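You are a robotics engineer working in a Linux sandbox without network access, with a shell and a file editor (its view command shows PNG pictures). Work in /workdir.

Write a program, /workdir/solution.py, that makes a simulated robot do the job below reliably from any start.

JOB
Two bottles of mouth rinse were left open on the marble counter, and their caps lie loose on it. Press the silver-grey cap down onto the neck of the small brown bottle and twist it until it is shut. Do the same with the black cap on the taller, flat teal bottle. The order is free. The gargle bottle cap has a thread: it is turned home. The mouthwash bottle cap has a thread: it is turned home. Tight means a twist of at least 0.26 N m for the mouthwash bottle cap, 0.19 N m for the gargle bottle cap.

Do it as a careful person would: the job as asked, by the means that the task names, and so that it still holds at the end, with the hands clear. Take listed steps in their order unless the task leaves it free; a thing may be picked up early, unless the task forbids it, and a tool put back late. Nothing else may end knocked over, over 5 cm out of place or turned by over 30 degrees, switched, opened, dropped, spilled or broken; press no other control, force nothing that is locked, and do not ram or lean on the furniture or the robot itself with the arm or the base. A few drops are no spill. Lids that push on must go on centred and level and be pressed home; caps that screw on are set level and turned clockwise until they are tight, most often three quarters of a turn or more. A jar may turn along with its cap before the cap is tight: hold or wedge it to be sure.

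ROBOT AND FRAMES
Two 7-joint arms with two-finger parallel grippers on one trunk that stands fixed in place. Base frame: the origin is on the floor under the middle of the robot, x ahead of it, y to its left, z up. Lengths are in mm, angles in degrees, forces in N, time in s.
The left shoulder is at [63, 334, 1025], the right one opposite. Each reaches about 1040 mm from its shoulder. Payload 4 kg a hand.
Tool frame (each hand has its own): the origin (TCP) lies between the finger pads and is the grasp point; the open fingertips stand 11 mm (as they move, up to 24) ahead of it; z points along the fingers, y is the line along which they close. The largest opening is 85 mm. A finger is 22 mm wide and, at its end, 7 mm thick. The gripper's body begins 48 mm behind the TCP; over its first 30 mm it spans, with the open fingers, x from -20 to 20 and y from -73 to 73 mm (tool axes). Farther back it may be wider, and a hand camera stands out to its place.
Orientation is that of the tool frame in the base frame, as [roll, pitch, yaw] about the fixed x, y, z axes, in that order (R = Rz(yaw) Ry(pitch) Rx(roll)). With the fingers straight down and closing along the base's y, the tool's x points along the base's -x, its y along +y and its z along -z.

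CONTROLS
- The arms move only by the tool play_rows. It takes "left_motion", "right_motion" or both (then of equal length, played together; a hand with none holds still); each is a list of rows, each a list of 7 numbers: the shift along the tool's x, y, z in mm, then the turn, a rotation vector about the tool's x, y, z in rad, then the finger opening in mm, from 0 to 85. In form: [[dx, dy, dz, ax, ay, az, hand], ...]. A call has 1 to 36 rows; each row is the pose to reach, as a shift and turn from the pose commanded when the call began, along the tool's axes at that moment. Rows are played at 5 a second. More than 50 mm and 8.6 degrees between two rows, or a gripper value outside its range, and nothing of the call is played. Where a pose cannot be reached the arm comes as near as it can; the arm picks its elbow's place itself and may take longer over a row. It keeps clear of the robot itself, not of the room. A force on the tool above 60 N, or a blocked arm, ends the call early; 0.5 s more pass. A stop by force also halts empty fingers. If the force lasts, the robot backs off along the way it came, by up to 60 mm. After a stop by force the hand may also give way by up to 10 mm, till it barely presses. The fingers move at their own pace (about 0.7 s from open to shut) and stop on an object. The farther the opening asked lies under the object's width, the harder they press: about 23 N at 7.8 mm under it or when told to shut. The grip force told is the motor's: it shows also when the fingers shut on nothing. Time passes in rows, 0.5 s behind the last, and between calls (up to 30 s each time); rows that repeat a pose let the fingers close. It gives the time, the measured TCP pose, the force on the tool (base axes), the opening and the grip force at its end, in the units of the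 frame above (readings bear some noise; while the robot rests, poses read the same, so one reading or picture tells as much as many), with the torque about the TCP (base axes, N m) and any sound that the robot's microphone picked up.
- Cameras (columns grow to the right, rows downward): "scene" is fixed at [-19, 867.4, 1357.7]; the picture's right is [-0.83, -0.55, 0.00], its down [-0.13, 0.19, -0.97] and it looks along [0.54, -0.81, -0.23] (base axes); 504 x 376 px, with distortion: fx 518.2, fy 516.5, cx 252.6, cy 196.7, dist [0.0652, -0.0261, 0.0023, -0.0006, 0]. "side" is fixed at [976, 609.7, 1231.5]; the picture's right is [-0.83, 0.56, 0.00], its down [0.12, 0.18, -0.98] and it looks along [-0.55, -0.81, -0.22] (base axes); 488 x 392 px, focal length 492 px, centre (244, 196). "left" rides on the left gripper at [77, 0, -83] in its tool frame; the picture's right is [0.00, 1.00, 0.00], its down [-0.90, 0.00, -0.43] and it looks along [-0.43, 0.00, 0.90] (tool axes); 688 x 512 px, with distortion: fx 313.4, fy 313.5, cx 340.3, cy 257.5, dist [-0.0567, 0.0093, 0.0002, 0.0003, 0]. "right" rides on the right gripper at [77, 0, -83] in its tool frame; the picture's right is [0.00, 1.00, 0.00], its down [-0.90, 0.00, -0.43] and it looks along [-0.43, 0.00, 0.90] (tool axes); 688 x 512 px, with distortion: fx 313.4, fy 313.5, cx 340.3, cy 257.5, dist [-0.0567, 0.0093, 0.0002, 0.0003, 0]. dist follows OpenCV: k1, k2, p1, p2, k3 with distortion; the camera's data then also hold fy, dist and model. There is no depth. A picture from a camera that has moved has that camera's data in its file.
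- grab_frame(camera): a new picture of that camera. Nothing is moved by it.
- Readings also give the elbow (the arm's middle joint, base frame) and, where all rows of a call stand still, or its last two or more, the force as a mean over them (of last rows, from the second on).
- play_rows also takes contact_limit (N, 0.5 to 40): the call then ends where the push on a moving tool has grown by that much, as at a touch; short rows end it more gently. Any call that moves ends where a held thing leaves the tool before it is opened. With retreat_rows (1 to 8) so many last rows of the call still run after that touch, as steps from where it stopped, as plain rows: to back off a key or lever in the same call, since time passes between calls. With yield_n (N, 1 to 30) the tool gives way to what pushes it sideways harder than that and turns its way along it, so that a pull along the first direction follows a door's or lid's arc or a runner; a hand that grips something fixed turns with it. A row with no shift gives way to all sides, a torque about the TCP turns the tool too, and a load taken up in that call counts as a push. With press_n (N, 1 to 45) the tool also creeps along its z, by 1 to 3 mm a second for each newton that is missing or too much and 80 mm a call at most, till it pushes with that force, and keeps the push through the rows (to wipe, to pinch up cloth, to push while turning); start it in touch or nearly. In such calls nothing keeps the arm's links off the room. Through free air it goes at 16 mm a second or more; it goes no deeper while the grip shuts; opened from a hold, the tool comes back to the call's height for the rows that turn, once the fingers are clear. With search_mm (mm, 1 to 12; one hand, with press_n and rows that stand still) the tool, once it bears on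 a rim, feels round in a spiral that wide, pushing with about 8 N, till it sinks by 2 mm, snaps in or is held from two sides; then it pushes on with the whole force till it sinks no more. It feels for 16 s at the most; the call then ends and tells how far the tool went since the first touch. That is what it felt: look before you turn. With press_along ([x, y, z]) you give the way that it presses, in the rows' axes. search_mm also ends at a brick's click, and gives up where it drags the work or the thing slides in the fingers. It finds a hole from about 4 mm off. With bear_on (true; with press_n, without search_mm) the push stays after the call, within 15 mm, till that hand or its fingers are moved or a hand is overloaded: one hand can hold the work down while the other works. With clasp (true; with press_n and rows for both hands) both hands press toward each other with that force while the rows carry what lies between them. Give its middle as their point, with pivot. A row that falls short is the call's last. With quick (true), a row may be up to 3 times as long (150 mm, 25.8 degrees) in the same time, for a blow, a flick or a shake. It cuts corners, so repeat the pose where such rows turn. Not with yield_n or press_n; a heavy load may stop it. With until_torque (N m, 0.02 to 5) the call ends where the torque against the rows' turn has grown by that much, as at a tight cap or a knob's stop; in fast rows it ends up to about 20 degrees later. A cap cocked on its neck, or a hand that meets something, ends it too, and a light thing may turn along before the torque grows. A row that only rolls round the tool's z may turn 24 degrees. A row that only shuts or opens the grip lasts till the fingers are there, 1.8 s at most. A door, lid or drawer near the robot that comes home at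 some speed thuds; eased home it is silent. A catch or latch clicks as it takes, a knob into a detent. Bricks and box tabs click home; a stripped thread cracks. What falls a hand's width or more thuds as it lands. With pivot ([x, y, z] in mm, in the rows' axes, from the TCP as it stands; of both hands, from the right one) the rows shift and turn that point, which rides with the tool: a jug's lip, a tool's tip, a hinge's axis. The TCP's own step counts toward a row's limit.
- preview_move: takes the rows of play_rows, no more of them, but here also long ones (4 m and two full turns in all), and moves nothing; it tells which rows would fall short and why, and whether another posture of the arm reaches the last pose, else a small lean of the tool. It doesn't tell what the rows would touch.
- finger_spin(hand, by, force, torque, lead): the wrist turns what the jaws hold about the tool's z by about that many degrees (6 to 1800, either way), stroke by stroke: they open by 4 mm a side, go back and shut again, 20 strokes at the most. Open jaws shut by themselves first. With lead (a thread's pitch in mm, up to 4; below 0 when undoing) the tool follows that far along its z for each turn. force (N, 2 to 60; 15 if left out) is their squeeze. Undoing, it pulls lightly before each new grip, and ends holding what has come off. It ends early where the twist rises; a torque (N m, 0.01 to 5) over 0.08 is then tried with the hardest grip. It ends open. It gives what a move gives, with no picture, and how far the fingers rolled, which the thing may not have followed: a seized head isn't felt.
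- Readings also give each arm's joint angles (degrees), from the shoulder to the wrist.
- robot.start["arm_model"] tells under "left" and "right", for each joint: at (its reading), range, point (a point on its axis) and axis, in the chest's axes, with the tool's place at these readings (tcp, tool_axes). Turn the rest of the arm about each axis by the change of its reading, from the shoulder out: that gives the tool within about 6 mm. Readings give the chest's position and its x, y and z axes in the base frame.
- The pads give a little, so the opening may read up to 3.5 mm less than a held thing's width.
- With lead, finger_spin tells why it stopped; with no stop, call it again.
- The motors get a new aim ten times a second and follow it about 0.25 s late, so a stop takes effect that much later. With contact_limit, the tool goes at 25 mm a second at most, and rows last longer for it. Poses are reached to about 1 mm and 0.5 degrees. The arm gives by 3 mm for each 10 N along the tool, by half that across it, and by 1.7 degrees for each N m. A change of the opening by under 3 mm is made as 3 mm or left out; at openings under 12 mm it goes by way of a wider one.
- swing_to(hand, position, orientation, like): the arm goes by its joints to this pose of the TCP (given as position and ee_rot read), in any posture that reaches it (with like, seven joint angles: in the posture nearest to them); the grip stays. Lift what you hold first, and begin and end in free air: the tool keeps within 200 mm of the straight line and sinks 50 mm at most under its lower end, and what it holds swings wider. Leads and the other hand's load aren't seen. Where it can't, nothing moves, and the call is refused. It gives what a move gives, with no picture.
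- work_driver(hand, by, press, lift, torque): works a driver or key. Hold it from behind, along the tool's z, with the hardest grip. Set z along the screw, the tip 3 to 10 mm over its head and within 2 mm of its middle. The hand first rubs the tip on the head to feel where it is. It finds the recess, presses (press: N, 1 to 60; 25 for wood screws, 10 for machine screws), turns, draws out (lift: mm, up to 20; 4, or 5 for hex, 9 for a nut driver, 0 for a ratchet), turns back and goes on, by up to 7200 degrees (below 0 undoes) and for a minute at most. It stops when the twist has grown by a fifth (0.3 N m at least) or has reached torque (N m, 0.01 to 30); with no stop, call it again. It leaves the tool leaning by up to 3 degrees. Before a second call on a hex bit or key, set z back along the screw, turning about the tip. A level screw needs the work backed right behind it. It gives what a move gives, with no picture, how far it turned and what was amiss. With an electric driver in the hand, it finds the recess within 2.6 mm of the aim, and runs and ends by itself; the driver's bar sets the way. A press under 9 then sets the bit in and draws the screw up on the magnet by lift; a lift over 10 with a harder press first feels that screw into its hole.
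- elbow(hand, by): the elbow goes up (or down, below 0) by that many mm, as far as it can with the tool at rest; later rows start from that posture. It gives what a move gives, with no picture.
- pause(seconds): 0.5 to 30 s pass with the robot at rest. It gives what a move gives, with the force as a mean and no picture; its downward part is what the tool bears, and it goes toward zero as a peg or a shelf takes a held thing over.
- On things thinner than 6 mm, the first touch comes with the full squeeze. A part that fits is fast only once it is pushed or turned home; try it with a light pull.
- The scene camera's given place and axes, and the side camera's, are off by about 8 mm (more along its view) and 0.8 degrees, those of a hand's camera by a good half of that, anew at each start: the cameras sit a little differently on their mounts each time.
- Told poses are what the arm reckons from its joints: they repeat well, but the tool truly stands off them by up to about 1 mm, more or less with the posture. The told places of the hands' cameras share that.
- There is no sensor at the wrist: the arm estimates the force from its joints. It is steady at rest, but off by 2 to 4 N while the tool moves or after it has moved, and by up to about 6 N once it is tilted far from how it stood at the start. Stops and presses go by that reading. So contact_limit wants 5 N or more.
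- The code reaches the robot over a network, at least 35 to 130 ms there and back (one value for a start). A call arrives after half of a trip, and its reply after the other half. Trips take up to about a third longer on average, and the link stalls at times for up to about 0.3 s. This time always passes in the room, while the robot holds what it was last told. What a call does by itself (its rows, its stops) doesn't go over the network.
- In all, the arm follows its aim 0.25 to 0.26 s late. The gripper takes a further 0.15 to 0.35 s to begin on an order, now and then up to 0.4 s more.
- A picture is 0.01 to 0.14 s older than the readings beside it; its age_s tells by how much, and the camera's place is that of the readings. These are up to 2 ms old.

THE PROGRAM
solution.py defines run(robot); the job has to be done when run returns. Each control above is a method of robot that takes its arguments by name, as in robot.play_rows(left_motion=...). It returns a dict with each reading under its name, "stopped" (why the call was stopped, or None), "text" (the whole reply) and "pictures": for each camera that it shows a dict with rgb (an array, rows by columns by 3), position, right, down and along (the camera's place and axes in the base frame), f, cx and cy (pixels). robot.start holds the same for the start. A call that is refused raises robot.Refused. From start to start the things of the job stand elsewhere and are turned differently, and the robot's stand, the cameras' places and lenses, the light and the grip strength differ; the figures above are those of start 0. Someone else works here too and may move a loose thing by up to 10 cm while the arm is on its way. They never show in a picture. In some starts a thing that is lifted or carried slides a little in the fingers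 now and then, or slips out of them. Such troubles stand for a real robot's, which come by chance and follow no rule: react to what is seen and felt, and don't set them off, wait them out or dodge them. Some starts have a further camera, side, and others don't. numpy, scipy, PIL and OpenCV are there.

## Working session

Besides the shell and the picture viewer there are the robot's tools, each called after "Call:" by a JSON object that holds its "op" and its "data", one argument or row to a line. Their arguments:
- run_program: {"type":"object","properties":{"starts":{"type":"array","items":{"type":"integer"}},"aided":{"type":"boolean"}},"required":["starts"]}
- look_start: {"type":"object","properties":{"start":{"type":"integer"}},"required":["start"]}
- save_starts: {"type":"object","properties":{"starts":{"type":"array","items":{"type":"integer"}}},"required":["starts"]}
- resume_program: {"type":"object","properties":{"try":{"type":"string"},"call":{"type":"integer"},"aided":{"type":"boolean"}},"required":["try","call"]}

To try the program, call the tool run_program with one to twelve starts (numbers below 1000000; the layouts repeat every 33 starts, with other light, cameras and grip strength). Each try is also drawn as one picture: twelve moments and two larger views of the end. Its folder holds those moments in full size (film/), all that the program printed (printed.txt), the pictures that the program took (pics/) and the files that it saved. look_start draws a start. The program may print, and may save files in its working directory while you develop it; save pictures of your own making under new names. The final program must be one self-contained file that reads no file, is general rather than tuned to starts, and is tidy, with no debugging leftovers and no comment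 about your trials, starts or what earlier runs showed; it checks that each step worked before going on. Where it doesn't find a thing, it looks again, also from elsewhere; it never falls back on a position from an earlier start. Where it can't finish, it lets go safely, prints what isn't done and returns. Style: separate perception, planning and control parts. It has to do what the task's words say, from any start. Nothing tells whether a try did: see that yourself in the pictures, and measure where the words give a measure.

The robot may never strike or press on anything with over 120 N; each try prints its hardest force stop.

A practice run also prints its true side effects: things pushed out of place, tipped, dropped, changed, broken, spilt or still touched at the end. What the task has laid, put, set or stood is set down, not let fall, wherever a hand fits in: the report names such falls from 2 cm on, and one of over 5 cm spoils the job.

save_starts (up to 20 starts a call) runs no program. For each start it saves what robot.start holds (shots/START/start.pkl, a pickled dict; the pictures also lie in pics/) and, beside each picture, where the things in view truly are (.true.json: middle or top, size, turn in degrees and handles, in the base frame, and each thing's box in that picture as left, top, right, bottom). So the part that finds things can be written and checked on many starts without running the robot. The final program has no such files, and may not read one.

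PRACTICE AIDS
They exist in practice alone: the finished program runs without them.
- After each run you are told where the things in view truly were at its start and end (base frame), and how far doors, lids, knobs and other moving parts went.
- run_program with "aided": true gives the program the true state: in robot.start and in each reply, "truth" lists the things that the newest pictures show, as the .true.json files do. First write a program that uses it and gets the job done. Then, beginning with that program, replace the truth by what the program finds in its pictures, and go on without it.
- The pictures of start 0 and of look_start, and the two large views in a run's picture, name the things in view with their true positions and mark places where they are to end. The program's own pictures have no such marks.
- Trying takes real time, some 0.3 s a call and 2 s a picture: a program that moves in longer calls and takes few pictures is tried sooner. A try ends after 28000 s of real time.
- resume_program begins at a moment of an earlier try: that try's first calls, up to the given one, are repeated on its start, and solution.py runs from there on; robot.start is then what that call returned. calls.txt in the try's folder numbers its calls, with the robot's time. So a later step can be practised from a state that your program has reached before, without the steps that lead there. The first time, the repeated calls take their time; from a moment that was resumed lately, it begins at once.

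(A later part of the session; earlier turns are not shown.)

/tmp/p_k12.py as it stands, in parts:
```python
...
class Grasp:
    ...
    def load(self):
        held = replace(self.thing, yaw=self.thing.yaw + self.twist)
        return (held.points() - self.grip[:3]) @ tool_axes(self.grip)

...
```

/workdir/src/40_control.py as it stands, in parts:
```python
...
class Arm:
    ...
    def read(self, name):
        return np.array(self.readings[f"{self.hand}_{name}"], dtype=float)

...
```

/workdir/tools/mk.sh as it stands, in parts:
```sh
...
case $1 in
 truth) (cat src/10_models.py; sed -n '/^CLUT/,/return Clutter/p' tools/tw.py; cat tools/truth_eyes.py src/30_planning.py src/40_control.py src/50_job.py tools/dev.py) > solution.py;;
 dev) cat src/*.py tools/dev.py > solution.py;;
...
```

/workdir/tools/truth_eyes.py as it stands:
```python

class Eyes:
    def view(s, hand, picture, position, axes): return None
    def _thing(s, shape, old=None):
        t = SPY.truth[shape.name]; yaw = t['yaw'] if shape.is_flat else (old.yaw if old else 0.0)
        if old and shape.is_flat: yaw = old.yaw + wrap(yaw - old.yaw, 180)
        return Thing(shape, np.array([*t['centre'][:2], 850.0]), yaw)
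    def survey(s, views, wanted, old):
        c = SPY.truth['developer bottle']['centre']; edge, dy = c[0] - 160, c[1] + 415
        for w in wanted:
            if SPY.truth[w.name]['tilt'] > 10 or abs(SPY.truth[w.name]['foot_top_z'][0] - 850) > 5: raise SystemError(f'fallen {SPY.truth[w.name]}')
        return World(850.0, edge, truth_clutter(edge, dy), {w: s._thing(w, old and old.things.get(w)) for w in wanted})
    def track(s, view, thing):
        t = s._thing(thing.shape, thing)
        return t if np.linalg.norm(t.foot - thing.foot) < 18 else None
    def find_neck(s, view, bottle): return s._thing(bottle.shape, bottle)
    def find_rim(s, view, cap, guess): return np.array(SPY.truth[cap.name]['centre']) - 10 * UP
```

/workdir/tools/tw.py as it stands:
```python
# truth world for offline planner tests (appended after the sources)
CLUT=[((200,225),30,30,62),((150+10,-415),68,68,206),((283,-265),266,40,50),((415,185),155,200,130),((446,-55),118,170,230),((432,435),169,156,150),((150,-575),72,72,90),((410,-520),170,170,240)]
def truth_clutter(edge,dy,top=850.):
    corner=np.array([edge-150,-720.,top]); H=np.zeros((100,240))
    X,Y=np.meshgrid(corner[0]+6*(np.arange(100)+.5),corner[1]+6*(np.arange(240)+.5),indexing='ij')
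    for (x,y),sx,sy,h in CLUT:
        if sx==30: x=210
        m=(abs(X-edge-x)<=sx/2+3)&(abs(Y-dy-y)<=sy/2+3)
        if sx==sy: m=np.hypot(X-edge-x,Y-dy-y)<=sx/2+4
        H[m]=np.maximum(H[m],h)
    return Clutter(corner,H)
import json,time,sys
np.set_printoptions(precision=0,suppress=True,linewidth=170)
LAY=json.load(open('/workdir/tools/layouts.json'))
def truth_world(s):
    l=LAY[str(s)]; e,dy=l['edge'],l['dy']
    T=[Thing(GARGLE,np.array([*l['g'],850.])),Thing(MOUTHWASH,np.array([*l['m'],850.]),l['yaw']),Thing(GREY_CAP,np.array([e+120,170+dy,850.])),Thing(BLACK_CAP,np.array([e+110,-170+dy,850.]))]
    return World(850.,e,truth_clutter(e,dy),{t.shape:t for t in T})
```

```bash
cd /workdir && python3 - <<'E'
import json
L=json.load(open('tools/layouts.json'))
for l in L.values(): l['edge']+=30
json.dump(L,open('tools/layouts.json','w'))
s=open('tools/tw.py').read()
s=s.replace("        if sx==30: x=210\n","        if sx==30: x=210\n        x-=30\n").replace("e+120,170","e+90,170").replace("e+110,-170","e+80,-170")
open('tools/tw.py','w').write(s)
s=open('tools/truth_eyes.py').read().replace("c[0] - 160","c[0] - 130")
open('tools/truth_eyes.py','w').write(s)
E
cat runs/012_start3/log.txt | cut -c1-200 | sed -n 1,140p
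```

```text
1 8s swing l  p [ 500.   319.9 1179.7] F [ 0.1 -0.1  1.8] Mz -0.09 w 85.3 j [ -7 -10  -7 104  -1  46   0] 
2 17s swing r  p [ 500.2 -320.1 1180.2] F [ 0.6  1.4 -1.3] Mz -0.09 w 85.3 j [ -9 -10  -9 103  -2  46   1] 
3 19s survey l  p [ 540.3  149.6 1135.2] F [1.2 0.1 1. ] Mz -0.17 w 85.3 j [ -4  -1 -33 111  34  25 -44] 
5 survey PIC left g[787,106,904]y69t0 m[773,-53,945]y105t0 gC[660,170,860]y180t0 mC[650,-170,860]y180t0
6 22s survey l  p [ 640.   110.  1149.7] F [ 0.9 -0.1  1.3] Mz -0.05 w 85.3 j [  8  30 -37  58  33  77 -39] 
8 survey PIC left g[787,106,904]y69t0 m[773,-53,945]y105t0 gC[660,170,860]y180t0 mC[650,-170,860]y180t0
9 27s survey l  p [ 659.9  290.1 1149.7] F [ 1.3 -0.9 -0.4] Mz -0.05 w 85.3 j [-44  44 -71  60  12  72  50] 
11 survey PIC left g[787,106,904]y69t0 m[773,-53,945]y105t0 gC[660,170,860]y180t0 mC[650,-170,860]y180t0
12 32s survey/swing l  p [ 500.   320.2 1180. ] F [ 1.5 -0.3  2. ] Mz -0.06 w 85.3 j [ -9 -10  -9 104  -3  46   2] 
13 34s survey r  p [ 540.4 -149.3 1135.3] F [0.7 1.3 0. ] Mz -0.13 w 85.3 j [ -7  -1 -36 111  36  25 -46] 
15 survey PIC right g[787,106,904]y69t0 m[773,-53,945]y105t0 mC[650,-170,860]y180t0 gC[660,170,860]y180t0
16 37s survey r  p [ 639.7 -109.5 1150.1] F [-1.   0.5 -1. ] Mz 0.08 w 85.3 j [  7  31 -38  57  34  78 -39] 
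18 survey PIC right g[787,106,904]y69t0 m[773,-53,945]y105t0 mC[650,-170,860]y180t0 gC[660,170,860]y180t0
19 42s survey r  p [ 659.7 -289.9 1149.9] F [ 3.6  3.4 -1.1] Mz 0.25 w 85.3 j [-44  44 -73  61  13  72  49] 
21 survey PIC right g[787,106,904]y69t0 m[773,-53,945]y105t0 mC[650,-170,860]y180t0 gC[660,170,860]y180t0
22 47s survey/swing r  p [ 499.7 -319.3 1180.7] F [ 0.   1.  -1.5] Mz 0.06 w 85.3 j [ -9 -10  -9 104  -2  46   0] 
23 53s shift/take/swing r  p [ 620.1 -270.1 1169.7] F [ 2.9  1.3 -1.7] Mz 0.23 w 85.3 j [ -6   6  -1 129  32 -38 -22] 
24 54s shift/take/set_fingers r  p [ 620.2 -270.2 1169.7] F [ 2.9  1.3 -1.7] Mz 0.24 w 85.3 j [ -6   6  -1 129  32 -38 -22] 
25 57s shift/take/follow r  p [ 699.5   89.2 1139.3] F [ 2.7  1.3 -2.7] Mz 0.09 w 85.3 j [ 55  34  13  91 -61 -35  42] 
27 shift/take/aim PIC right g[787,106,904]y69t0 m[773,-53,945]y105t0 gC[660,170,860]y180t0 mC[650,-170,860]y180t0
28 62s shift/take/follow r  p [699.   89.  931.5] F [ 1.1  1.2 -2.2] Mz 0.11 w 85.3 j [ 52  56   8  96 -44 -54  14] 
30 shift/take/aim PIC right g[787,106,904]y69t0 m[773,-53,945]y105t0 gC[660,170,860]y180t0 mC[650,-170,860]y180t0
31 66s shift/take r {'contact_limit': 14.0} p [740.4  95.9 919.1] F [ 0.   0.8 -2.5] Mz 0.19 w 85.3 j [ 49  60   9  89 -42 -50  15] 
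33 shift/take/aim PIC right g[787,106,904]y69t0 m[773,-53,945]y105t0 gC[660,170,860]y180t0 mC[650,-170,860]y180t0
34 69s shift/take r {'contact_limit': 14.0} p [781.  104.9 906.9] F [ 1.3  0.7 -1.9] Mz 0.02 w 85.3 j [ 47  64  10  80 -42 -45  17] 
36 shift/take/aim PIC right g[787,106,904]y69t0 m[773,-53,945]y105t0 gC[660,170,860]y180t0 mC[650,-170,860]y180t0
37 72s shift/take/grip/set_fingers r  p [780.8 104.9 907.4] F [ 1.4  0.4 -1.7] Mz 0.03 w 53.7 j [ 47  63  10  80 -42 -45  17] 
38 74s shift/carry r  p [781.9 105.3 914.5] F [ 1.8  1.7 -5.3] Mz 0.04 w 53.7 j [ 47  63  10  80 -42 -45  17] 
40 shift/carry PIC right g[788,107,911]y69t0 m[773,-53,945]y105t0 gC[660,170,860]y180t0 mC[650,-170,860]y180t0
41 78s shift/carry r  p [633.6  78.2 915.1] F [ 2.6  2.9 -4.4] Mz -0.09 w 53.7 j [ 56  55   6 106 -47 -63  10] 
43 shift/carry PIC right g[640,79,911]y68t0 m[773,-53,945]y105t0 gC[660,170,860]y180t0 mC[650,-170,860]y180t0
44 81s shift/carry/set_down r {'contact_limit': 10.0} p [633.9  78.1 907.7] F [ 1.5  2.1 -2.1] Mz 0.03 w 53.7 j [ 56  56   6 106 -46 -63  10] 
46 shift/carry/set_down PIC right g[640,79,904]y68t0 m[773,-53,945]y105t0 gC[660,170,860]y180t0 mC[650,-170,860]y180t0
47 84s shift/carry/set_down/set_fingers r  p [633.8  78.3 906.3] F [ 1.7  2.1 -2.8] Mz 0.11 w 63.6 j [ 56  56   6 106 -46 -64  10] 
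48 85s shift/carry/set_down r  p [633.9  78.2 907.7] F [ 1.5  2.2 -2.9] Mz 0.07 w 63.6 j [ 56  56   6 106 -46 -63  10] 
50 aim PIC right g[640,79,904]y68t0 m[773,-53,945]y105t0 gC[660,170,860]y180t0 mC[650,-170,860]y180t0
51 88s grip/set_fingers r  p [633.8  78.  907.7] F [ 1.6  2.2 -3. ] Mz 0.0 w 53.7 j [ 56  56   6 106 -47 -63  10] 
53  PIC right g[641,79,904]y68t0 m[773,-53,945]y105t0 gC[660,170,860]y180t0 mC[650,-170,860]y180t0
54 90s take/swing l  p [ 499.9  320.  1179.7] F [ 1.5 -1.3  1.7] Mz -0.07 w 85.3 j [ -9 -10  -9 104  -3  46   2] 
55 92s take/set_fingers l  p [ 499.9  319.9 1179.8] F [ 1.4 -1.   1.3] Mz -0.09 w 62.6 j [-10 -10  -9 104  -2  46   0] 
56 95s take/follow l  p [ 659.1  169.  1068.5] F [0.5 0.  0.1] Mz 0.09 w 62.6 j [ 11  50 -17  27  13 104 -63] 
58 take/aim PIC left g[640,79,904]y68t0 m[773,-53,945]y105t0 gC[660,170,860]y180t0 mC[650,-170,860]y180t0
59 99s take/follow l  p [660.6 169.9 920.5] F [0.3 1.7 1. ] Mz 0.05 w 62.6 j [  8  50 -16  54  12  78 -66] 
61 take/aim PIC left g[640,79,904]y68t0 m[773,-53,945]y105t0 gC[660,170,860]y180t0 mC[650,-170,860]y180t0
62 102s take l {'contact_limit': 14.0} p [659.9 170.2 898.3] F [0.6 1.8 0.6] Mz 0.17 w 62.6 j [  8  51 -16  56  12  74 -66] 
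64 take/aim PIC left g[640,79,904]y68t0 m[773,-53,945]y105t0 gC[660,170,860]y180t0 mC[650,-170,860]y180t0
65 105s take l {'contact_limit': 14.0} p [660.5 169.7 876.4] F [-0.7  1.6  0.2] Mz 0.01 w 62.6 j [  8  51 -15  59  13  70 -67] 
67 take/aim PIC left g[640,79,904]y68t0 m[773,-53,945]y105t0 gC[660,170,860]y180t0 mC[650,-170,860]y180t0
68 108s take/grip/set_fingers l  p [660.4 169.8 876.2] F [-0.6  1.6  0.1] Mz 0.02 w 33.7 j [  8  51 -15  59  13  70 -67] 
69 109s  l  p [659.9 170.2 887.5] F [-0.1  0.7  0.4] Mz 0.08 w 33.7 j [  8  51 -17  58  14  73 -68] 
71  PIC left g[640,79,904]y68t0 m[773,-53,945]y105t0 gC[660,170,872]y-180t1 mC[650,-170,860]y180t0
72 113s  l  p [ 652.5  147.7 1007.2] F [0.1 0.5 0.7] Mz 0.05 w 33.7 j [  9  48 -24  43  18  91 -35] 
74  PIC left g[640,79,904]y68t0 m[773,-53,945]y105t0 gC[652,148,991]y146t0 mC[650,-170,860]y180t0
75 117s  l  p [ 640.8   79.  1007.5] F [-0.6  0.5  1.6] Mz 0.1 w 33.7 j [ 16  51 -23  37  17  94 -40] 
77  PIC left g[640,79,904]y68t0 m[773,-53,945]y105t0 gC[640,80,992]y145t0 mC[650,-170,860]y180t0
79 screw_on/centre_cap PIC right g[640,79,904]y68t0 m[773,-53,945]y105t0 gC[640,80,992]y145t0 mC[650,-170,860]y180t0
80 120s screw_on/centre_cap l  p [ 641.6   78.1 1006.4] F [-0.5  1.2  1.7] Mz 0.04 w 33.7 j [ 17  52 -22  36  17  95 -40] 
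82 screw_on/centre_cap PIC right g[640,79,904]y68t0 m[773,-53,945]y105t0 gC[641,78,991]y145t1 mC[650,-170,860]y180t0
83 125s screw_on l {'press_n': 8.0} p [641.7  78.3 987.6] F [-2.7  2.3  8.2] Mz 0.15 w 33.7 j [ 16  51 -22  40  17  91 -40] 
85 screw_on PIC right g[641,79,904]y68t0 m[773,-53,945]y105t0 gC[641,79,971]y144t0 mC[650,-170,860]y180t0
86 130s screw_on l {'press_n': 8.0} p [641.1  77.6 986.4] F [-1.8  2.7  7.3] Mz 0.12 w 33.7 j [ 12  54 -37  40  29  93  55] 
88 screw_on PIC right g[641,79,904]y68t0 m[773,-53,945]y105t0 gC[641,79,970]y44t0 mC[650,-170,860]y180t0
89 134s screw_on l {'contact_limit': 12.0} p [641.4  78.2 990.9] F [ 0.3  1.8 -7.5] Mz 0.08 w 33.7 j [ 13  54 -37  39  29  94  55] 
91 screw_on PIC right g[642,80,909]y68t0 m[773,-53,945]y105t0 gC[642,79,975]y44t0 mC[650,-170,860]y180t0
92 137s screw_on l {'press_n': 4} p [641.1  77.7 986.5] F [-1.9  1.3  5.1] Mz 0.12 w 33.7 j [ 12  53 -37  40  29  92  55] 
93 165s screw_on l  p [641.   78.5 984.7] F [0.  0.7 1.1] Mz 0.05 w 50.0 j [ 18  51 -18  40  14  91   0] ['fingers rolled: 149.0', 'strokes: 4', 'stopped: the twist at the wrist rose to the torque ask
95 screw_on PIC right g[641,80,904]y68t0 m[773,-53,945]y105t0 gC[641,80,968]y-126t0 mC[650,-170,860]y180t0
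96 167s screw_on/set_fingers l  p [641.1  78.6 984.8] F [0.  0.7 1.1] Mz 0.04 w 61.9 j [ 18  51 -18  40  14  91   0] 
97 168s screw_on l  p [ 641.2   78.  1006.3] F [0.5 0.9 0.9] Mz 0.11 w 61.9 j [ 18  51 -18  36  14  95   1] 
98 169s withdraw/set_fingers l  p [ 641.3   78.2 1006.2] F [0.5 0.9 1. ] Mz 0.1 w 61.9 j [ 18  51 -18  35  14  95   1] 
99 172s withdraw/follow l  p [ 499.9  320.9 1180. ] F [ 2.  -0.7  1.4] Mz -0.07 w 61.9 j [-11 -10 -10 104  -3  46   1] 
100 173s withdraw/swing l  p [ 500.4  320.2 1180. ] F [ 1.3 -0.9  1.1] Mz -0.14 w 61.9 j [-11 -10 -11 104  -2  46   1] 
101 175s withdraw/set_fingers l  p [ 500.4  320.2 1180. ] F [ 1.2 -0.8  1.1] Mz -0.16 w 85.3 j [-11 -10 -11 104  -2  46   1] 
102 176s carry r  p [634.3  79.1 915. ] F [ 2.9  0.5 -4.7] Mz 0.1 w 53.7 j [ 56  55   6 106 -47 -63  10] 
104 carry PIC right g[641,80,911]y68t0 m[773,-53,945]y105t0 gC[641,80,976]y-126t0 mC[650,-170,860]y180t0
105 181s carry r  p [781.1 104.6 914.7] F [ 0.7  1.7 -4.9] Mz 0.05 w 53.7 j [ 47  63  10  80 -43 -45  18] 
107 carry PIC right g[788,106,912]y69t0 m[773,-53,945]y105t0 gC[788,106,976]y-125t0 mC[650,-170,860]y180t0
108 184s carry/set_down r {'contact_limit': 10.0} p [781.3 105.  907.5] F [ 1.2  1.3 -2.1] Mz 0.06 w 53.7 j [ 47  64  10  80 -42 -46  17] 
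110 carry/set_down PIC right g[788,106,904]y69t0 m[773,-53,945]y105t0 gC[788,106,968]y-124t0 mC[650,-170,860]y180t0
111 186s carry/set_down/set_fingers r  p [781.3 105.  907.8] F [ 1.8  1.6 -1. ] Mz 0.02 w 63.6 j [ 47  64  10  80 -42 -46  17] 
112 187s carry/set_down r  p [780.8 103.8 905.9] F [ 2.3  2.  -1.4] Mz 0.17 w 63.6 j [ 47  64  10  80 -42 -46  17] 
113 189s withdraw/set_fingers r  p [780.8 103.9 906.3] F [ 2.   1.8 -1.7] Mz 0.17 w 85.3 j [ 47  63   9  80 -42 -45  17] 
114 191s withdraw/follow r  p [698.8  88.  930.8] F [ 3.6  0.8 -1.3] Mz 0.15 w 85.3 j [ 52  56   8  97 -43 -54  13] 
115 193s withdraw/follow r  p [ 699.3   87.3 1140.6] F [ 2.2  1.  -4.5] Mz 0.19 w 85.3 j [ 55  34  14  91 -62 -34  42] 
116 196s withdraw/follow r  p [ 619.9 -270.2 1170.6] F [ 3.   3.5 -1.5] Mz -0.11 w 85.3 j [ -2   5   2 128  32 -38 -23] 
117 201s withdraw/swing r  p [ 500.  -319.6 1180.2] F [ 0.6  1.5 -1.6] Mz 0.06 w 85.3 j [ -8 -10  -8 104  -1  46   0] 
118 202s withdraw/set_fingers r  p [ 500.3 -319.8 1180. ] F [ 0.6  1.5 -1.6] Mz 0.06 w 85.3 j [ -8 -10  -8 104  -1  46   0] 
119 204s survey l  p [ 538.7  148.8 1135.3] F [ 3.1 -1.2  1.3] Mz -0.12 w 85.3 j [ -9  -1 -38 111  34  24 -44] 
121 survey PIC left g[788,106,904]y69t0 m[773,-53,945]y105t0 gC[788,106,968]y-124t0 mC[650,-170,860]y180t0
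122 208s survey l  p [ 640.8  110.6 1148.7] F [ 1.3 -0.2  0.2] Mz -0.01 w 85.3 j [  8  31 -37  57  33  78 -39] 
124 survey PIC left g[788,106,904]y69t0 m[773,-53,945]y105t0 gC[788,106,968]y-124t0 mC[650,-170,860]y180t0
125 212s survey l  p [ 660.4  290.  1149.3] F [1.7 0.3 0.3] Mz -0.32 w 85.3 j [-44  44 -72  61  12  72  49] 
127 survey PIC left g[788,106,904]y69t0 m[773,-53,945]y105t0 gC[788,106,968]y-124t0 mC[650,-170,860]y180t0
128 217s survey/swing l  p [ 500.   320.2 1180. ] F [ 1.8 -0.5  0.5] Mz -0.04 w 85.3 j [-10 -10  -9 104  -2  46   1] 
129 220s survey r  p [ 539.6 -149.4 1134.6] F [ 0.   1.2 -1.2] Mz 0.11 w 85.3 j [ -5  -1 -33 111  34  24 -43] 
131 survey PIC right g[788,106,904]y69t0 m[773,-53,945]y105t0 mC[650,-170,860]y180t0 gC[788,106,968]y-124t0
132 223s survey r  p [ 640.  -109.4 1149.3] F [-1.2  0.4 -1.7] Mz 0.11 w 85.3 j [  8  31 -37  57  34  78 -39] 
134 survey PIC right g[788,106,904]y69t0 m[773,-53,945]y105t0 mC[650,-170,860]y180t0 gC[788,106,968]y-124t0
135 228s survey r  p [ 659.8 -290.  1150.2] F [3.6 2.  0.4] Mz 0.26 w 85.3 j [-44  44 -72  61  13  72  49] 
137 survey PIC right g[788,106,904]y69t0 m[773,-53,945]y105t0 mC[650,-170,860]y180t0 gC[788,106,968]y-124t0
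138 233s survey/swing r  p [ 499.9 -320.4 1180.4] F [-0.8  1.4 -1.6] Mz -0.12 w 85.3 j [-10 -10  -9 104  -2  46   1] 
139 239s shift/take/swing l  p [ 619.8  270.4 1169.6] F [ 3.7 -2.1  1.6] Mz -0.08 w 85.3 j [ -6   6  -2 129  32 -38 -22] 
140 240s shift/take/set_fingers l  p [ 619.7  270.4 1170.1] F [ 3.7 -2.   1.7] Mz -0.07 w 85.3 j [ -6   6  -2 129  32 -38 -22] 
141 243s shift/take/follow l  p [ 748.9    4.7 1140.5] F [ 2.8 -0.2  1.1] Mz -0.47 w 85.3 j [  0  44  -9  72  92 -57 -66] 
143 shift/take/aim PIC left g[788,106,904]y69t0 m[773,-53,945]y105t0 gC[788,106,968]y-124t0 mC[650,-170,860]y180t0
144 246s shift/take/follow l  p [ 748.6    4.7 1053.4] F [ 2.2  0.1 -0.1] Mz -0.32 w 85.3 j [ -1  50 -11  77  86 -56 -52] 
146 shift/take/aim PIC left g[788,106,904]y69t0 m[773,-53,945]y105t0 gC[788,106,968]y-124t0 mC[650,-170,860]y180t0
147 250s shift/take l {'contact_limit': 14.0} p [ 759.5  -19.9 1019.4] F [ 2.4 -0.7  0.4] Mz -0.36 w 85.3 j [  1  55 -11  75  84 -54 -49] 
149 shift/take/aim PIC left g[788,106,904]y69t0 m[773,-53,945]y105t0 gC[788,106,968]y-124t0 mC[650,-170,860]y180t0
150 253s shift/take l {'contact_limit': 14.0} p [769.2 -44.8 984.4] F [ 3.3 -0.2  1.6] Mz -0.45 w 85.3 j [  3  60 -12  71  83 -53 -47] 
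152 shift/take/aim PIC left g[788,106,904]y69t0 m[773,-53,945]y105t0 gC[788,106,968]y-124t0 mC[650,-170,860]y180t0
153 257s shift/take/grip/set_fingers l  p [769.  -44.7 984.9] F [ 2.6 -0.6  1.6] Mz -0.38 w 41.5 j [  3  60 -12  71  83 -53 -47] 
154 258s shift/carry l  p [769.7 -44.8 990.6] F [ 3.3 -1.2 -3.2] Mz -0.44 w 41.5 j [  3  59 -12  72  83 -53 -48] 
156 shift/carry PIC left g[788,106,904]y69t0 m[773,-52,952]y108t1 gC[788,106,968]y-124t0 mC[650,-170,860]y180t0
157 263s shift/carry l  p [596.6 -71.7 992.1] F [ 2.  -0.4 -3.9] Mz -0.28 w 41.5 j [  3  50 -15  96  83 -60 -33] 
159 shift/carry PIC left g[788,106,904]y69t0 m[598,-81,952]y95t1 mC[650,-170,860]y180t0 gC[788,106,968]y-124t0
160 266s shift/carry/set_down l {'contact_limit': 10.0} p [597.  -72.1 985.2] F [ 1.5 -0.3 -1.1] Mz -0.21 w 41.5 j [  2  51 -15  96  83 -60 -31] 
162 shift/carry/set_down PIC left g[788,106,904]y69t0 m[599,-81,945]y95t0 mC[650,-170,860]y180t0 gC[788,106,968]y-124t0
163 268s shift/carry/set_down/set_fingers l  p [596.8 -71.9 983.8] F [ 2.  -0.5  1.3] Mz -0.31 w 51.3 j [  2  51 -15  96  82 -60 -31] 
164 270s shift/carry/set_down l  p [597.  -71.7 985.1] F [2.6 0.2 1.2] Mz -0.33 w 51.3 j [  3  50 -15  96  83 -60 -32] 
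166 aim PIC left g[788,106,904]y69t0 m[599,-81,945]y95t0 mC[650,-170,860]y180t0 gC[788,106,968]y-124t0
167 272s follow l  p [597.2 -72.  984.8] F [2.6 0.1 0.7] Mz -0.31 w 51.3 j [  2  52 -14  91  90 -63 -37] 
168 274s grip/set_fingers l  p [597.4 -72.1 984.4] F [ 2.1 -0.1  0.7] Mz -0.23 w 42.2 j [  3  52 -14  91  90 -63 -38] 
170  PIC left g[788,106,904]y69t0 m[599,-81,945]y95t0 mC[650,-170,860]y180t0 gC[788,106,968]y-124t0
171 276s take/swing r  p [ 500.2 -320.2 1180. ] F [ 0.2  1.4 -2. ] Mz 0.09 w 85.3 j [-10 -10  -9 103  -2  46   1] 
172 277s take/set_fingers r  p [ 500.2 -320.2 1180. ] F [ 0.1  1.4 -1.9] Mz 0.09 w 62.6 j [-10 -10  -9 103  -2  46   1] 
173 282s take/follow r  p [ 650.2 -169.3 1071. ] F [-1.  -0.1  0.4] Mz 0.04 w 62.6 j [  11   47  -15   32   11  102 -114] 
175 take/aim PIC right g[788,106,904]y69t0 m[599,-81,945]y95t0 mC[650,-170,860]y180t0 gC[788,106,968]y-124t0
176 286s take/follow r  p [ 650.5 -170.2  920.8] F [0.6 1.1 2. ] Mz 0.23 w 62.6 j [   8   48  -16   58   12   76 -116] 
178 take/aim PIC right g[788,106,904]y69t0 m[599,-81,945]y95t0 mC[650,-170,860]y180t0 gC[788,106,968]y-124t0
179 289s take r {'contact_limit': 14.0} p [ 650.1 -169.8  897.9] F [1.8 0.3 1.4] Mz 0.13 w 62.6 j [   8   49  -15   60   12   72 -117] 
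181 take/aim PIC right g[788,106,904]y69t0 m[599,-81,945]y95t0 mC[650,-170,860]y180t0 gC[788,106,968]y-124t0
182 292s take r {'contact_limit': 14.0} p [ 650.1 -170.4  875.9] F [ 0.6  0.5 -0.7] Mz 0.12 w 62.6 j [   8   50  -15   61   12   70 -116] 
184 take/aim PIC right g[788,106,904]y69t0 m[599,-81,945]y95t0 mC[650,-170,860]y180t0 gC[788,106,968]y-124t0
185 295s take/grip/set_fingers r  p [ 650.1 -170.2  875.9] F [ 0.6  0.5 -0.7] Mz 0.13 w 34.0 j [   8   50  -15   61   12   70 -116] 
186 296s  r  p [ 649.4 -170.1  887.9] F [-0.4  0.3 -1. ] Mz -0.18 w 34.0 j [   8   49  -15   61   12   71 -117] 
188  PIC right g[788,106,904]y69t0 m[599,-81,945]y95t0 mC[649,-170,872]y-180t0 gC[788,106,968]y-124t0
189 302s  r  p [ 635.  -142.  1089.8] F [-0.3 -0.4 -0.2] Mz 0.14 w 34.0 j [  14   46  -16   29   12  105 -107] 
191  PIC right g[788,106,904]y69t0 m[599,-81,945]y95t0 mC[635,-142,1074]y-171t0 gC[788,106,968]y-124t0
192 306s  r  p [ 598.1  -81.2 1089.5] F [0.7 0.5 0.4] Mz -0.04 w 34.0 j [  19   44  -18   34   13  103 -115] 
```

```bash
cd /workdir && for r in runs/012_*; do echo $r; grep -n ">>>\|stopped: [^t]\|EXC" $r/log.txt | cut -c1-330; done; grep -n -B12 -A3 "force on the\|above 60\|60 N" runs/012_start*/log.txt | cut -c1-260 | head -60
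```

```text
runs/012_start0
runs/012_start3
runs/012_start4
23:>>> the gargle bottle isn't where it was; looking again
runs/012_start5
runs/012_start6
runs/012_start7
23:>>> the gargle bottle isn't where it was; looking again
runs/012_start8
23:>>> the gargle bottle isn't where it was; looking again
196:>>> the right hand was stopped: stopped in row 10 (right hand): the force on the tool passed its limit at 60 N (the readings are from after the stop) (hand on the other arm); the commanded pose is now the measured one; looking again
runs/012_start9
runs/012_start4/log.txt-91-125 screw_on PIC right g[640,79,904]y-51t0 m[762,-49,945]y124t0 gC[640,79,968]y-106t0 mC[650,-170,860]y180t0
runs/012_start4/log.txt-92-126 227s screw_on/set_fingers l  p [640.   79.1 985. ] F [-0.2 -0.6  1.5] Mz -0.14 w 62.3 j [ 18  50 -15  42  12  89 -14] 
runs/012_start4/log.txt-93-127 228s screw_on l  p [ 640.2   79.3 1007.2] F [-0.3 -0.3  0.5] Mz -0.18 w 62.3 j [ 19  50 -15  38  11  93 -13] 
runs/012_start4/log.txt-94-128 229s withdraw/set_fingers l  p [ 640.2   79.4 1006.8] F [-0.5 -0.2  0.4] Mz -0.17 w 62.3 j [ 19  50 -15  38  11  93 -13] 
runs/012_start4/log.txt-95-129 231s withdraw/follow l  p [ 640.4   79.2 1070. ] F [-0.5 -0.4  1.7] Mz -0.24 w 62.3 j [ 21  52 -14  20  12 107 -11] 
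runs/012_start4/log.txt-96-130 234s withdraw/follow l  p [ 499.2  320.  1180.2] F [-0.8 -2.2  0.3] Mz 0.02 w 62.3 j [ -6 -10  -6 104  -1  46   0] 
runs/012_start4/log.txt-97-131 235s withdraw/swing l  p [ 500.   320.3 1179.9] F [-1.8 -1.8  0.8] Mz -0.02 w 62.3 j [ -6 -10  -6 104  -1  46   0] 
runs/012_start4/log.txt-98-132 236s withdraw/set_fingers l  p [ 500.   320.2 1180. ] F [-1.9 -1.8  0.8] Mz -0.03 w 85.1 j [ -6 -10  -6 104  -1  46   0] 
runs/012_start4/log.txt-99-133 237s carry r  p [634.1  78.4 913.8] F [ 0.9  4.5 -3.5] Mz -0.65 w 52.4 j [ 44  54  -3 112 -28 -68   9] 
runs/012_start4/log.txt-100-135 carry PIC right g[640,80,911]y-51t0 m[762,-49,945]y124t0 gC[641,80,975]y-106t0 mC[650,-170,860]y180t0
runs/012_start4/log.txt-101-136 242s carry r  p [792.9 110.6 916.5] F [-0.4  3.9  2.6] Mz -0.76 w 52.9 j [ 36  62   0  82 -21 -45  12] 
runs/012_start4/log.txt-102-138 carry PIC right g[784,107,904]y-58t0 m[762,-49,945]y124t0 gC[784,107,968]y-113t0 mC[650,-170,860]y180t0
runs/012_start4/log.txt:103:139 245s carry/set_down r {'contact_limit': 10.0} p [792.9 110.5 916.5] F [0.6 3.8 1.1] Mz -0.68 w 52.9 j [ 37  62   1  82 -21 -45  12] ["stopped in row 6 (right hand): the force on the tool changed by as much as was asked; the comm
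runs/012_start4/log.txt-104-141 carry/set_down PIC right g[784,107,904]y-58t0 m[762,-49,945]y124t0 gC[784,107,968]y-113t0 mC[650,-170,860]y180t0
runs/012_start4/log.txt-105-142 248s carry/set_down/set_fingers r  p [792.8 110.5 916. ] F [ 0.5  3.  -1.3] Mz -0.49 w 62.8 j [ 36  62   0  82 -21 -45  12] 
runs/012_start4/log.txt-106-143 249s carry/set_down r  p [792.7 110.7 906.9] F [-0.2  5.   0.7] Mz -0.96 w 62.8 j [ 36  63   0  82 -21 -46  12] 
--
runs/012_start4/log.txt-199-268 429s take/grip/set_fingers r  p [ 629.  -271.1  876. ] F [-0.3  0.2  3.2] Mz 0.25 w 33.1 j [  0  45 -12  72  10  64 -37] 
runs/012_start4/log.txt-200-269 430s  r  p [ 628.8 -271.   888.6] F [-0.4  1.7 -0.2] Mz 0.1 w 33.1 j [ -1  44 -12  72   9  65 -36] 
runs/012_start4/log.txt-201-271  PIC right g[784,107,904]y-58t0 m[618,-143,945]y126t0 mC[629,-271,873]y-178t1 gC[784,107,968]y-113t0
runs/012_start4/log.txt-202-272 436s  r  p [ 634.4 -240.9 1089.3] F [ 0.2  0.7 -0.5] Mz -0.12 w 33.1 j [  7  40  -5  41   3  99 -64] 
runs/012_start4/log.txt-203-274  PIC right g[784,107,904]y-58t0 m[618,-143,945]y126t0 mC[635,-241,1074]y152t1 gC[784,107,968]y-113t0
runs/012_start4/log.txt-204-275 440s  r  p [ 617.7 -142.6 1089.9] F [ 1.2 -0.2  0.6] Mz 0.11 w 33.1 j [ 17  42  -4  37   3 101 -73] 
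runs/012_start4/log.txt-205-277  PIC right g[784,107,904]y-58t0 m[618,-143,945]y126t0 mC[618,-143,1074]y152t1 gC[784,107,968]y-113t0
runs/012_start4/log.txt-206-279 screw_on/centre_cap PIC left g[784,107,904]y-58t0 m[618,-143,945]y126t0 mC[618,-143,1074]y152t1 gC[784,107,968]y-113t0
runs/012_start4/log.txt-207-280 446s screw_on r {'press_n': 8.0} p [ 617.6 -143.1 1069. ] F [-1.5 -1.1  8.8] Mz 0.02 w 33.1 j [ 17  41  -4  44   3  96 -73] 
runs/012_start4/log.txt-208-282 screw_on PIC left g[784,107,904]y-58t0 m[618,-144,945]y126t0 mC[618,-143,1053]y152t0 gC[784,107,968]y-113t0
runs/012_start4/log.txt-209-283 451s screw_on r {'press_n': 8.0} p [ 617.7 -143.7 1067.9] F [1.  1.4 9.5] Mz 0.09 w 33.1 j [  24   41   16   44  -10   96 -167] 
runs/012_start4/log.txt-210-285 screw_on PIC left g[784,107,904]y-58t0 m[618,-144,945]y126t0 mC[618,-144,1052]y51t0 gC[784,107,968]y-113t0
runs/012_start4/log.txt:211:286 455s screw_on r {'contact_limit': 12.0} p [ 618.2 -143.4 1070.3] F [ 1.7  1.2 -3.8] Mz -0.02 w 33.1 j [  24   41   16   43  -10   97 -167] ["stopped in row 12 (right hand): the force on the tool changed by as much as was asked; 
runs/012_start4/log.txt-212-288 screw_on PIC left g[784,107,904]y-58t0 m[618,-143,948]y126t0 mC[618,-144,1055]y52t1 gC[784,107,968]y-113t0
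runs/012_start4/log.txt-213-289 458s screw_on r {'press_n': 4} p [ 618.1 -143.4 1068.6] F [ 0.6 -0.3  5.3] Mz 0.17 w 33.1 j [  24   41   16   43  -10   97 -167] 
runs/012_start4/log.txt-214-290 494s screw_on r  p [ 617.9 -143.4 1067.3] F [0.6 0.4 2. ] Mz 0.04 w 49.2 j [ 14  42 -13  42   8  98   3] ['fingers rolled: 171.0', 'strokes: 4', 'stopped: the twist at the wrist rose to the torque asked for']
--
runs/012_start8/log.txt-183-246 419s shift/carry/set_down l {'contact_limit': 10.0} p [ 607.  -256.9  984.6] F [-1.6 -0.3 -1.7] Mz 0.36 w 41.6 j [ 71  54  17  86 -59 -43  25] 
runs/012_start8/log.txt-184-248 shift/carry/set_down PIC left g[680,9,904]y120t0 m[616,-261,945]y159t1 mC[650,-170,860]y180t0 gC[680,9,968]y-95t0
runs/012_start8/log.txt-185-249 422s shift/carry/set_down/set_fingers l  p [ 606.9 -257.1  983.7] F [-0.9 -0.1  1.2] Mz 0.38 w 51.2 j [ 71  54  17  86 -59 -43  25] 
runs/012_start8/log.txt-186-250 422s shift/carry/set_down l  p [ 606.5 -255.9  985.6] F [ 1.  -0.1  1.5] Mz 0.18 w 51.2 j [ 71  54  17  86 -59 -42  26] 
runs/012_start8/log.txt-187-252 aim PIC left g[680,9,904]y120t0 m[616,-262,945]y159t0 mC[650,-170,860]y180t0 gC[680,9,968]y-95t0
runs/012_start8/log.txt-188-253 425s follow l  p [ 607.2 -258.4  984.4] F [0.2 2.2 1.9] Mz -0.22 w 51.2 j [ 71  54  17  86 -58 -42  26] 
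runs/012_start8/log.txt-189-254 426s grip/set_fingers l  p [ 607.3 -258.2  985.1] F [0.8 1.4 1. ] Mz -0.27 w 41.6 j [ 71  54  17  86 -58 -43  25] 
runs/012_start8/log.txt-190-256  PIC left g[680,9,904]y120t0 m[616,-262,945]y159t0 mC[650,-170,860]y180t0 gC[680,9,968]y-95t0
runs/012_start8/log.txt-191-257 428s take/swing r  p [ 500.  -320.2 1180.7] F [ 0.6 -2.9  0. ] Mz 0.18 w 85.1 j [-10 -10 -10 104  -2  46   1] 
runs/012_start8/log.txt-192-258 430s take/set_fingers r  p [ 500.  -320.2 1180.7] F [ 0.6 -3.   0. ] Mz 0.19 w 62.4 j [-10 -10 -10 104  -2  46   1] 
runs/012_start8/log.txt-193-259 434s take/follow r  p [ 649.2 -170.  1068.7] F [-1.5  0.3  0. ] Mz 0.06 w 62.4 j [ 10  47 -18  32  13 102 -74] 
runs/012_start8/log.txt-194-261 take/aim PIC right g[680,9,904]y120t0 m[616,-262,945]y159t0 mC[650,-170,860]y180t0 gC[680,9,968]y-95t0
runs/012_start8/log.txt:195:262 437s take/follow r  p [ 652.5 -168.7  963.6] F [ 0.5 -0.8  0.3] Mz -0.08 w 62.4 j [ 10  48 -16  49  13  86 -76] ['stops so far: 1, the hardest at 60 N', 'stopped in row 10 (right hand): the force on the tool passed its limit at 
runs/012_start8/log.txt:196:>>> the right hand was stopped: stopped in row 10 (right hand): the force on the tool passed its limit at 60 N (the readings are from after the stop) (hand on the other arm); the commanded pose is now the measured one; looking again
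runs/012_start8/log.txt:197:263 438s withdraw/set_fingers r  p [ 651.6 -167.5  964.2] F [ 0.5 -1.4  0.8] Mz 0.06 w 62.4 j [ 10  48 -16  50  12  85 -76] ['stops so far: 1, the hardest at 60 N']
runs/012_start8/log.txt:198:264 441s withdraw/follow r  p [ 651.5 -168.  1070.6] F [ 1.3 -2.  -0.1] Mz -0.03 w 62.4 j [ 11  47 -15  32  12 102 -74] ['stops so far: 1, the hardest at 60 N']
runs/012_start8/log.txt:199:265 444s withdraw/follow r  p [ 500.1 -319.9 1180.1] F [-0.4 -2.5  2.3] Mz 0.08 w 62.4 j [ -8 -10  -8 104  -1  46   0] ['stops so far: 1, the hardest at 60 N']
runs/012_start8/log.txt:200:266 445s withdraw/swing r  p [ 500.4 -319.6 1179.9] F [-0.2 -2.8  2.1] Mz 0.06 w 62.4 j [ -8 -10  -8 103  -1  46  -1] ['stops so far: 1, the hardest at 60 N']
runs/012_start8/log.txt:201:267 447s withdraw/set_fingers r  p [ 500.2 -319.6 1179.9] F [ 0.  -2.8  2. ] Mz 0.18 w 85.1 j [ -8 -10  -8 104  -1  46   0] ['stops so far: 1, the hardest at 60 N']
runs/012_start8/log.txt:202:268 449s withdraw/set_down l {'contact_limit': 10.0} p [ 607.6 -258.4  984.6] F [1.5 1.  2.2] Mz -0.09 w 41.9 j [ 71  55  17  85 -57 -44  24] ['stops so far: 1, the hardest at 60 N']
runs/012_start8/log.txt-203-270 withdraw/set_down PIC left g[680,9,904]y120t0 m[616,-261,950]y159t1 mC[650,-170,860]y180t0 gC[680,9,968]y-95t0
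runs/012_start8/log.txt:204:271 452s withdraw/set_down/set_fingers l  p [ 607.8 -258.6  982.9] F [-0.1 -0.1  2.7] Mz 0.12 w 51.2 j [ 71  55  17  85 -57 -44  24] ['stops so far: 1, the hardest at 60 N']
runs/012_start8/log.txt:205:272 453s withdraw/set_down l  p [ 606.8 -258.8  985.2] F [0.2 0.4 1.3] Mz 0.0 w 51.2 j [ 71  55  17  86 -57 -45  24] ['stops so far: 1, the hardest at 60 N']
runs/012_start8/log.txt:206:273 454s withdraw/set_fingers l  p [ 606.8 -259.1  984.2] F [0.2 0.3 1. ] Mz -0.01 w 85.1 j [ 71  55  17  86 -57 -45  23] ['stops so far: 1, the hardest at 60 N']
runs/012_start8/log.txt:207:274 457s withdraw/follow l  p [ 528.1 -229.1 1007. ] F [ 1.1 -1.   1. ] Mz 0.17 w 85.1 j [ 78  48  16  99 -60 -52  23] ['stops so far: 1, the hardest at 60 N']
runs/012_start8/log.txt:208:275 458s withdraw/follow l  p [ 528.3 -229.4 1070. ] F [-0.1 -0.1  0.7] Mz 0.12 w 85.1 j [ 79  41  17  97 -64 -47  31] ['stops so far: 1, the hardest at 60 N']
```

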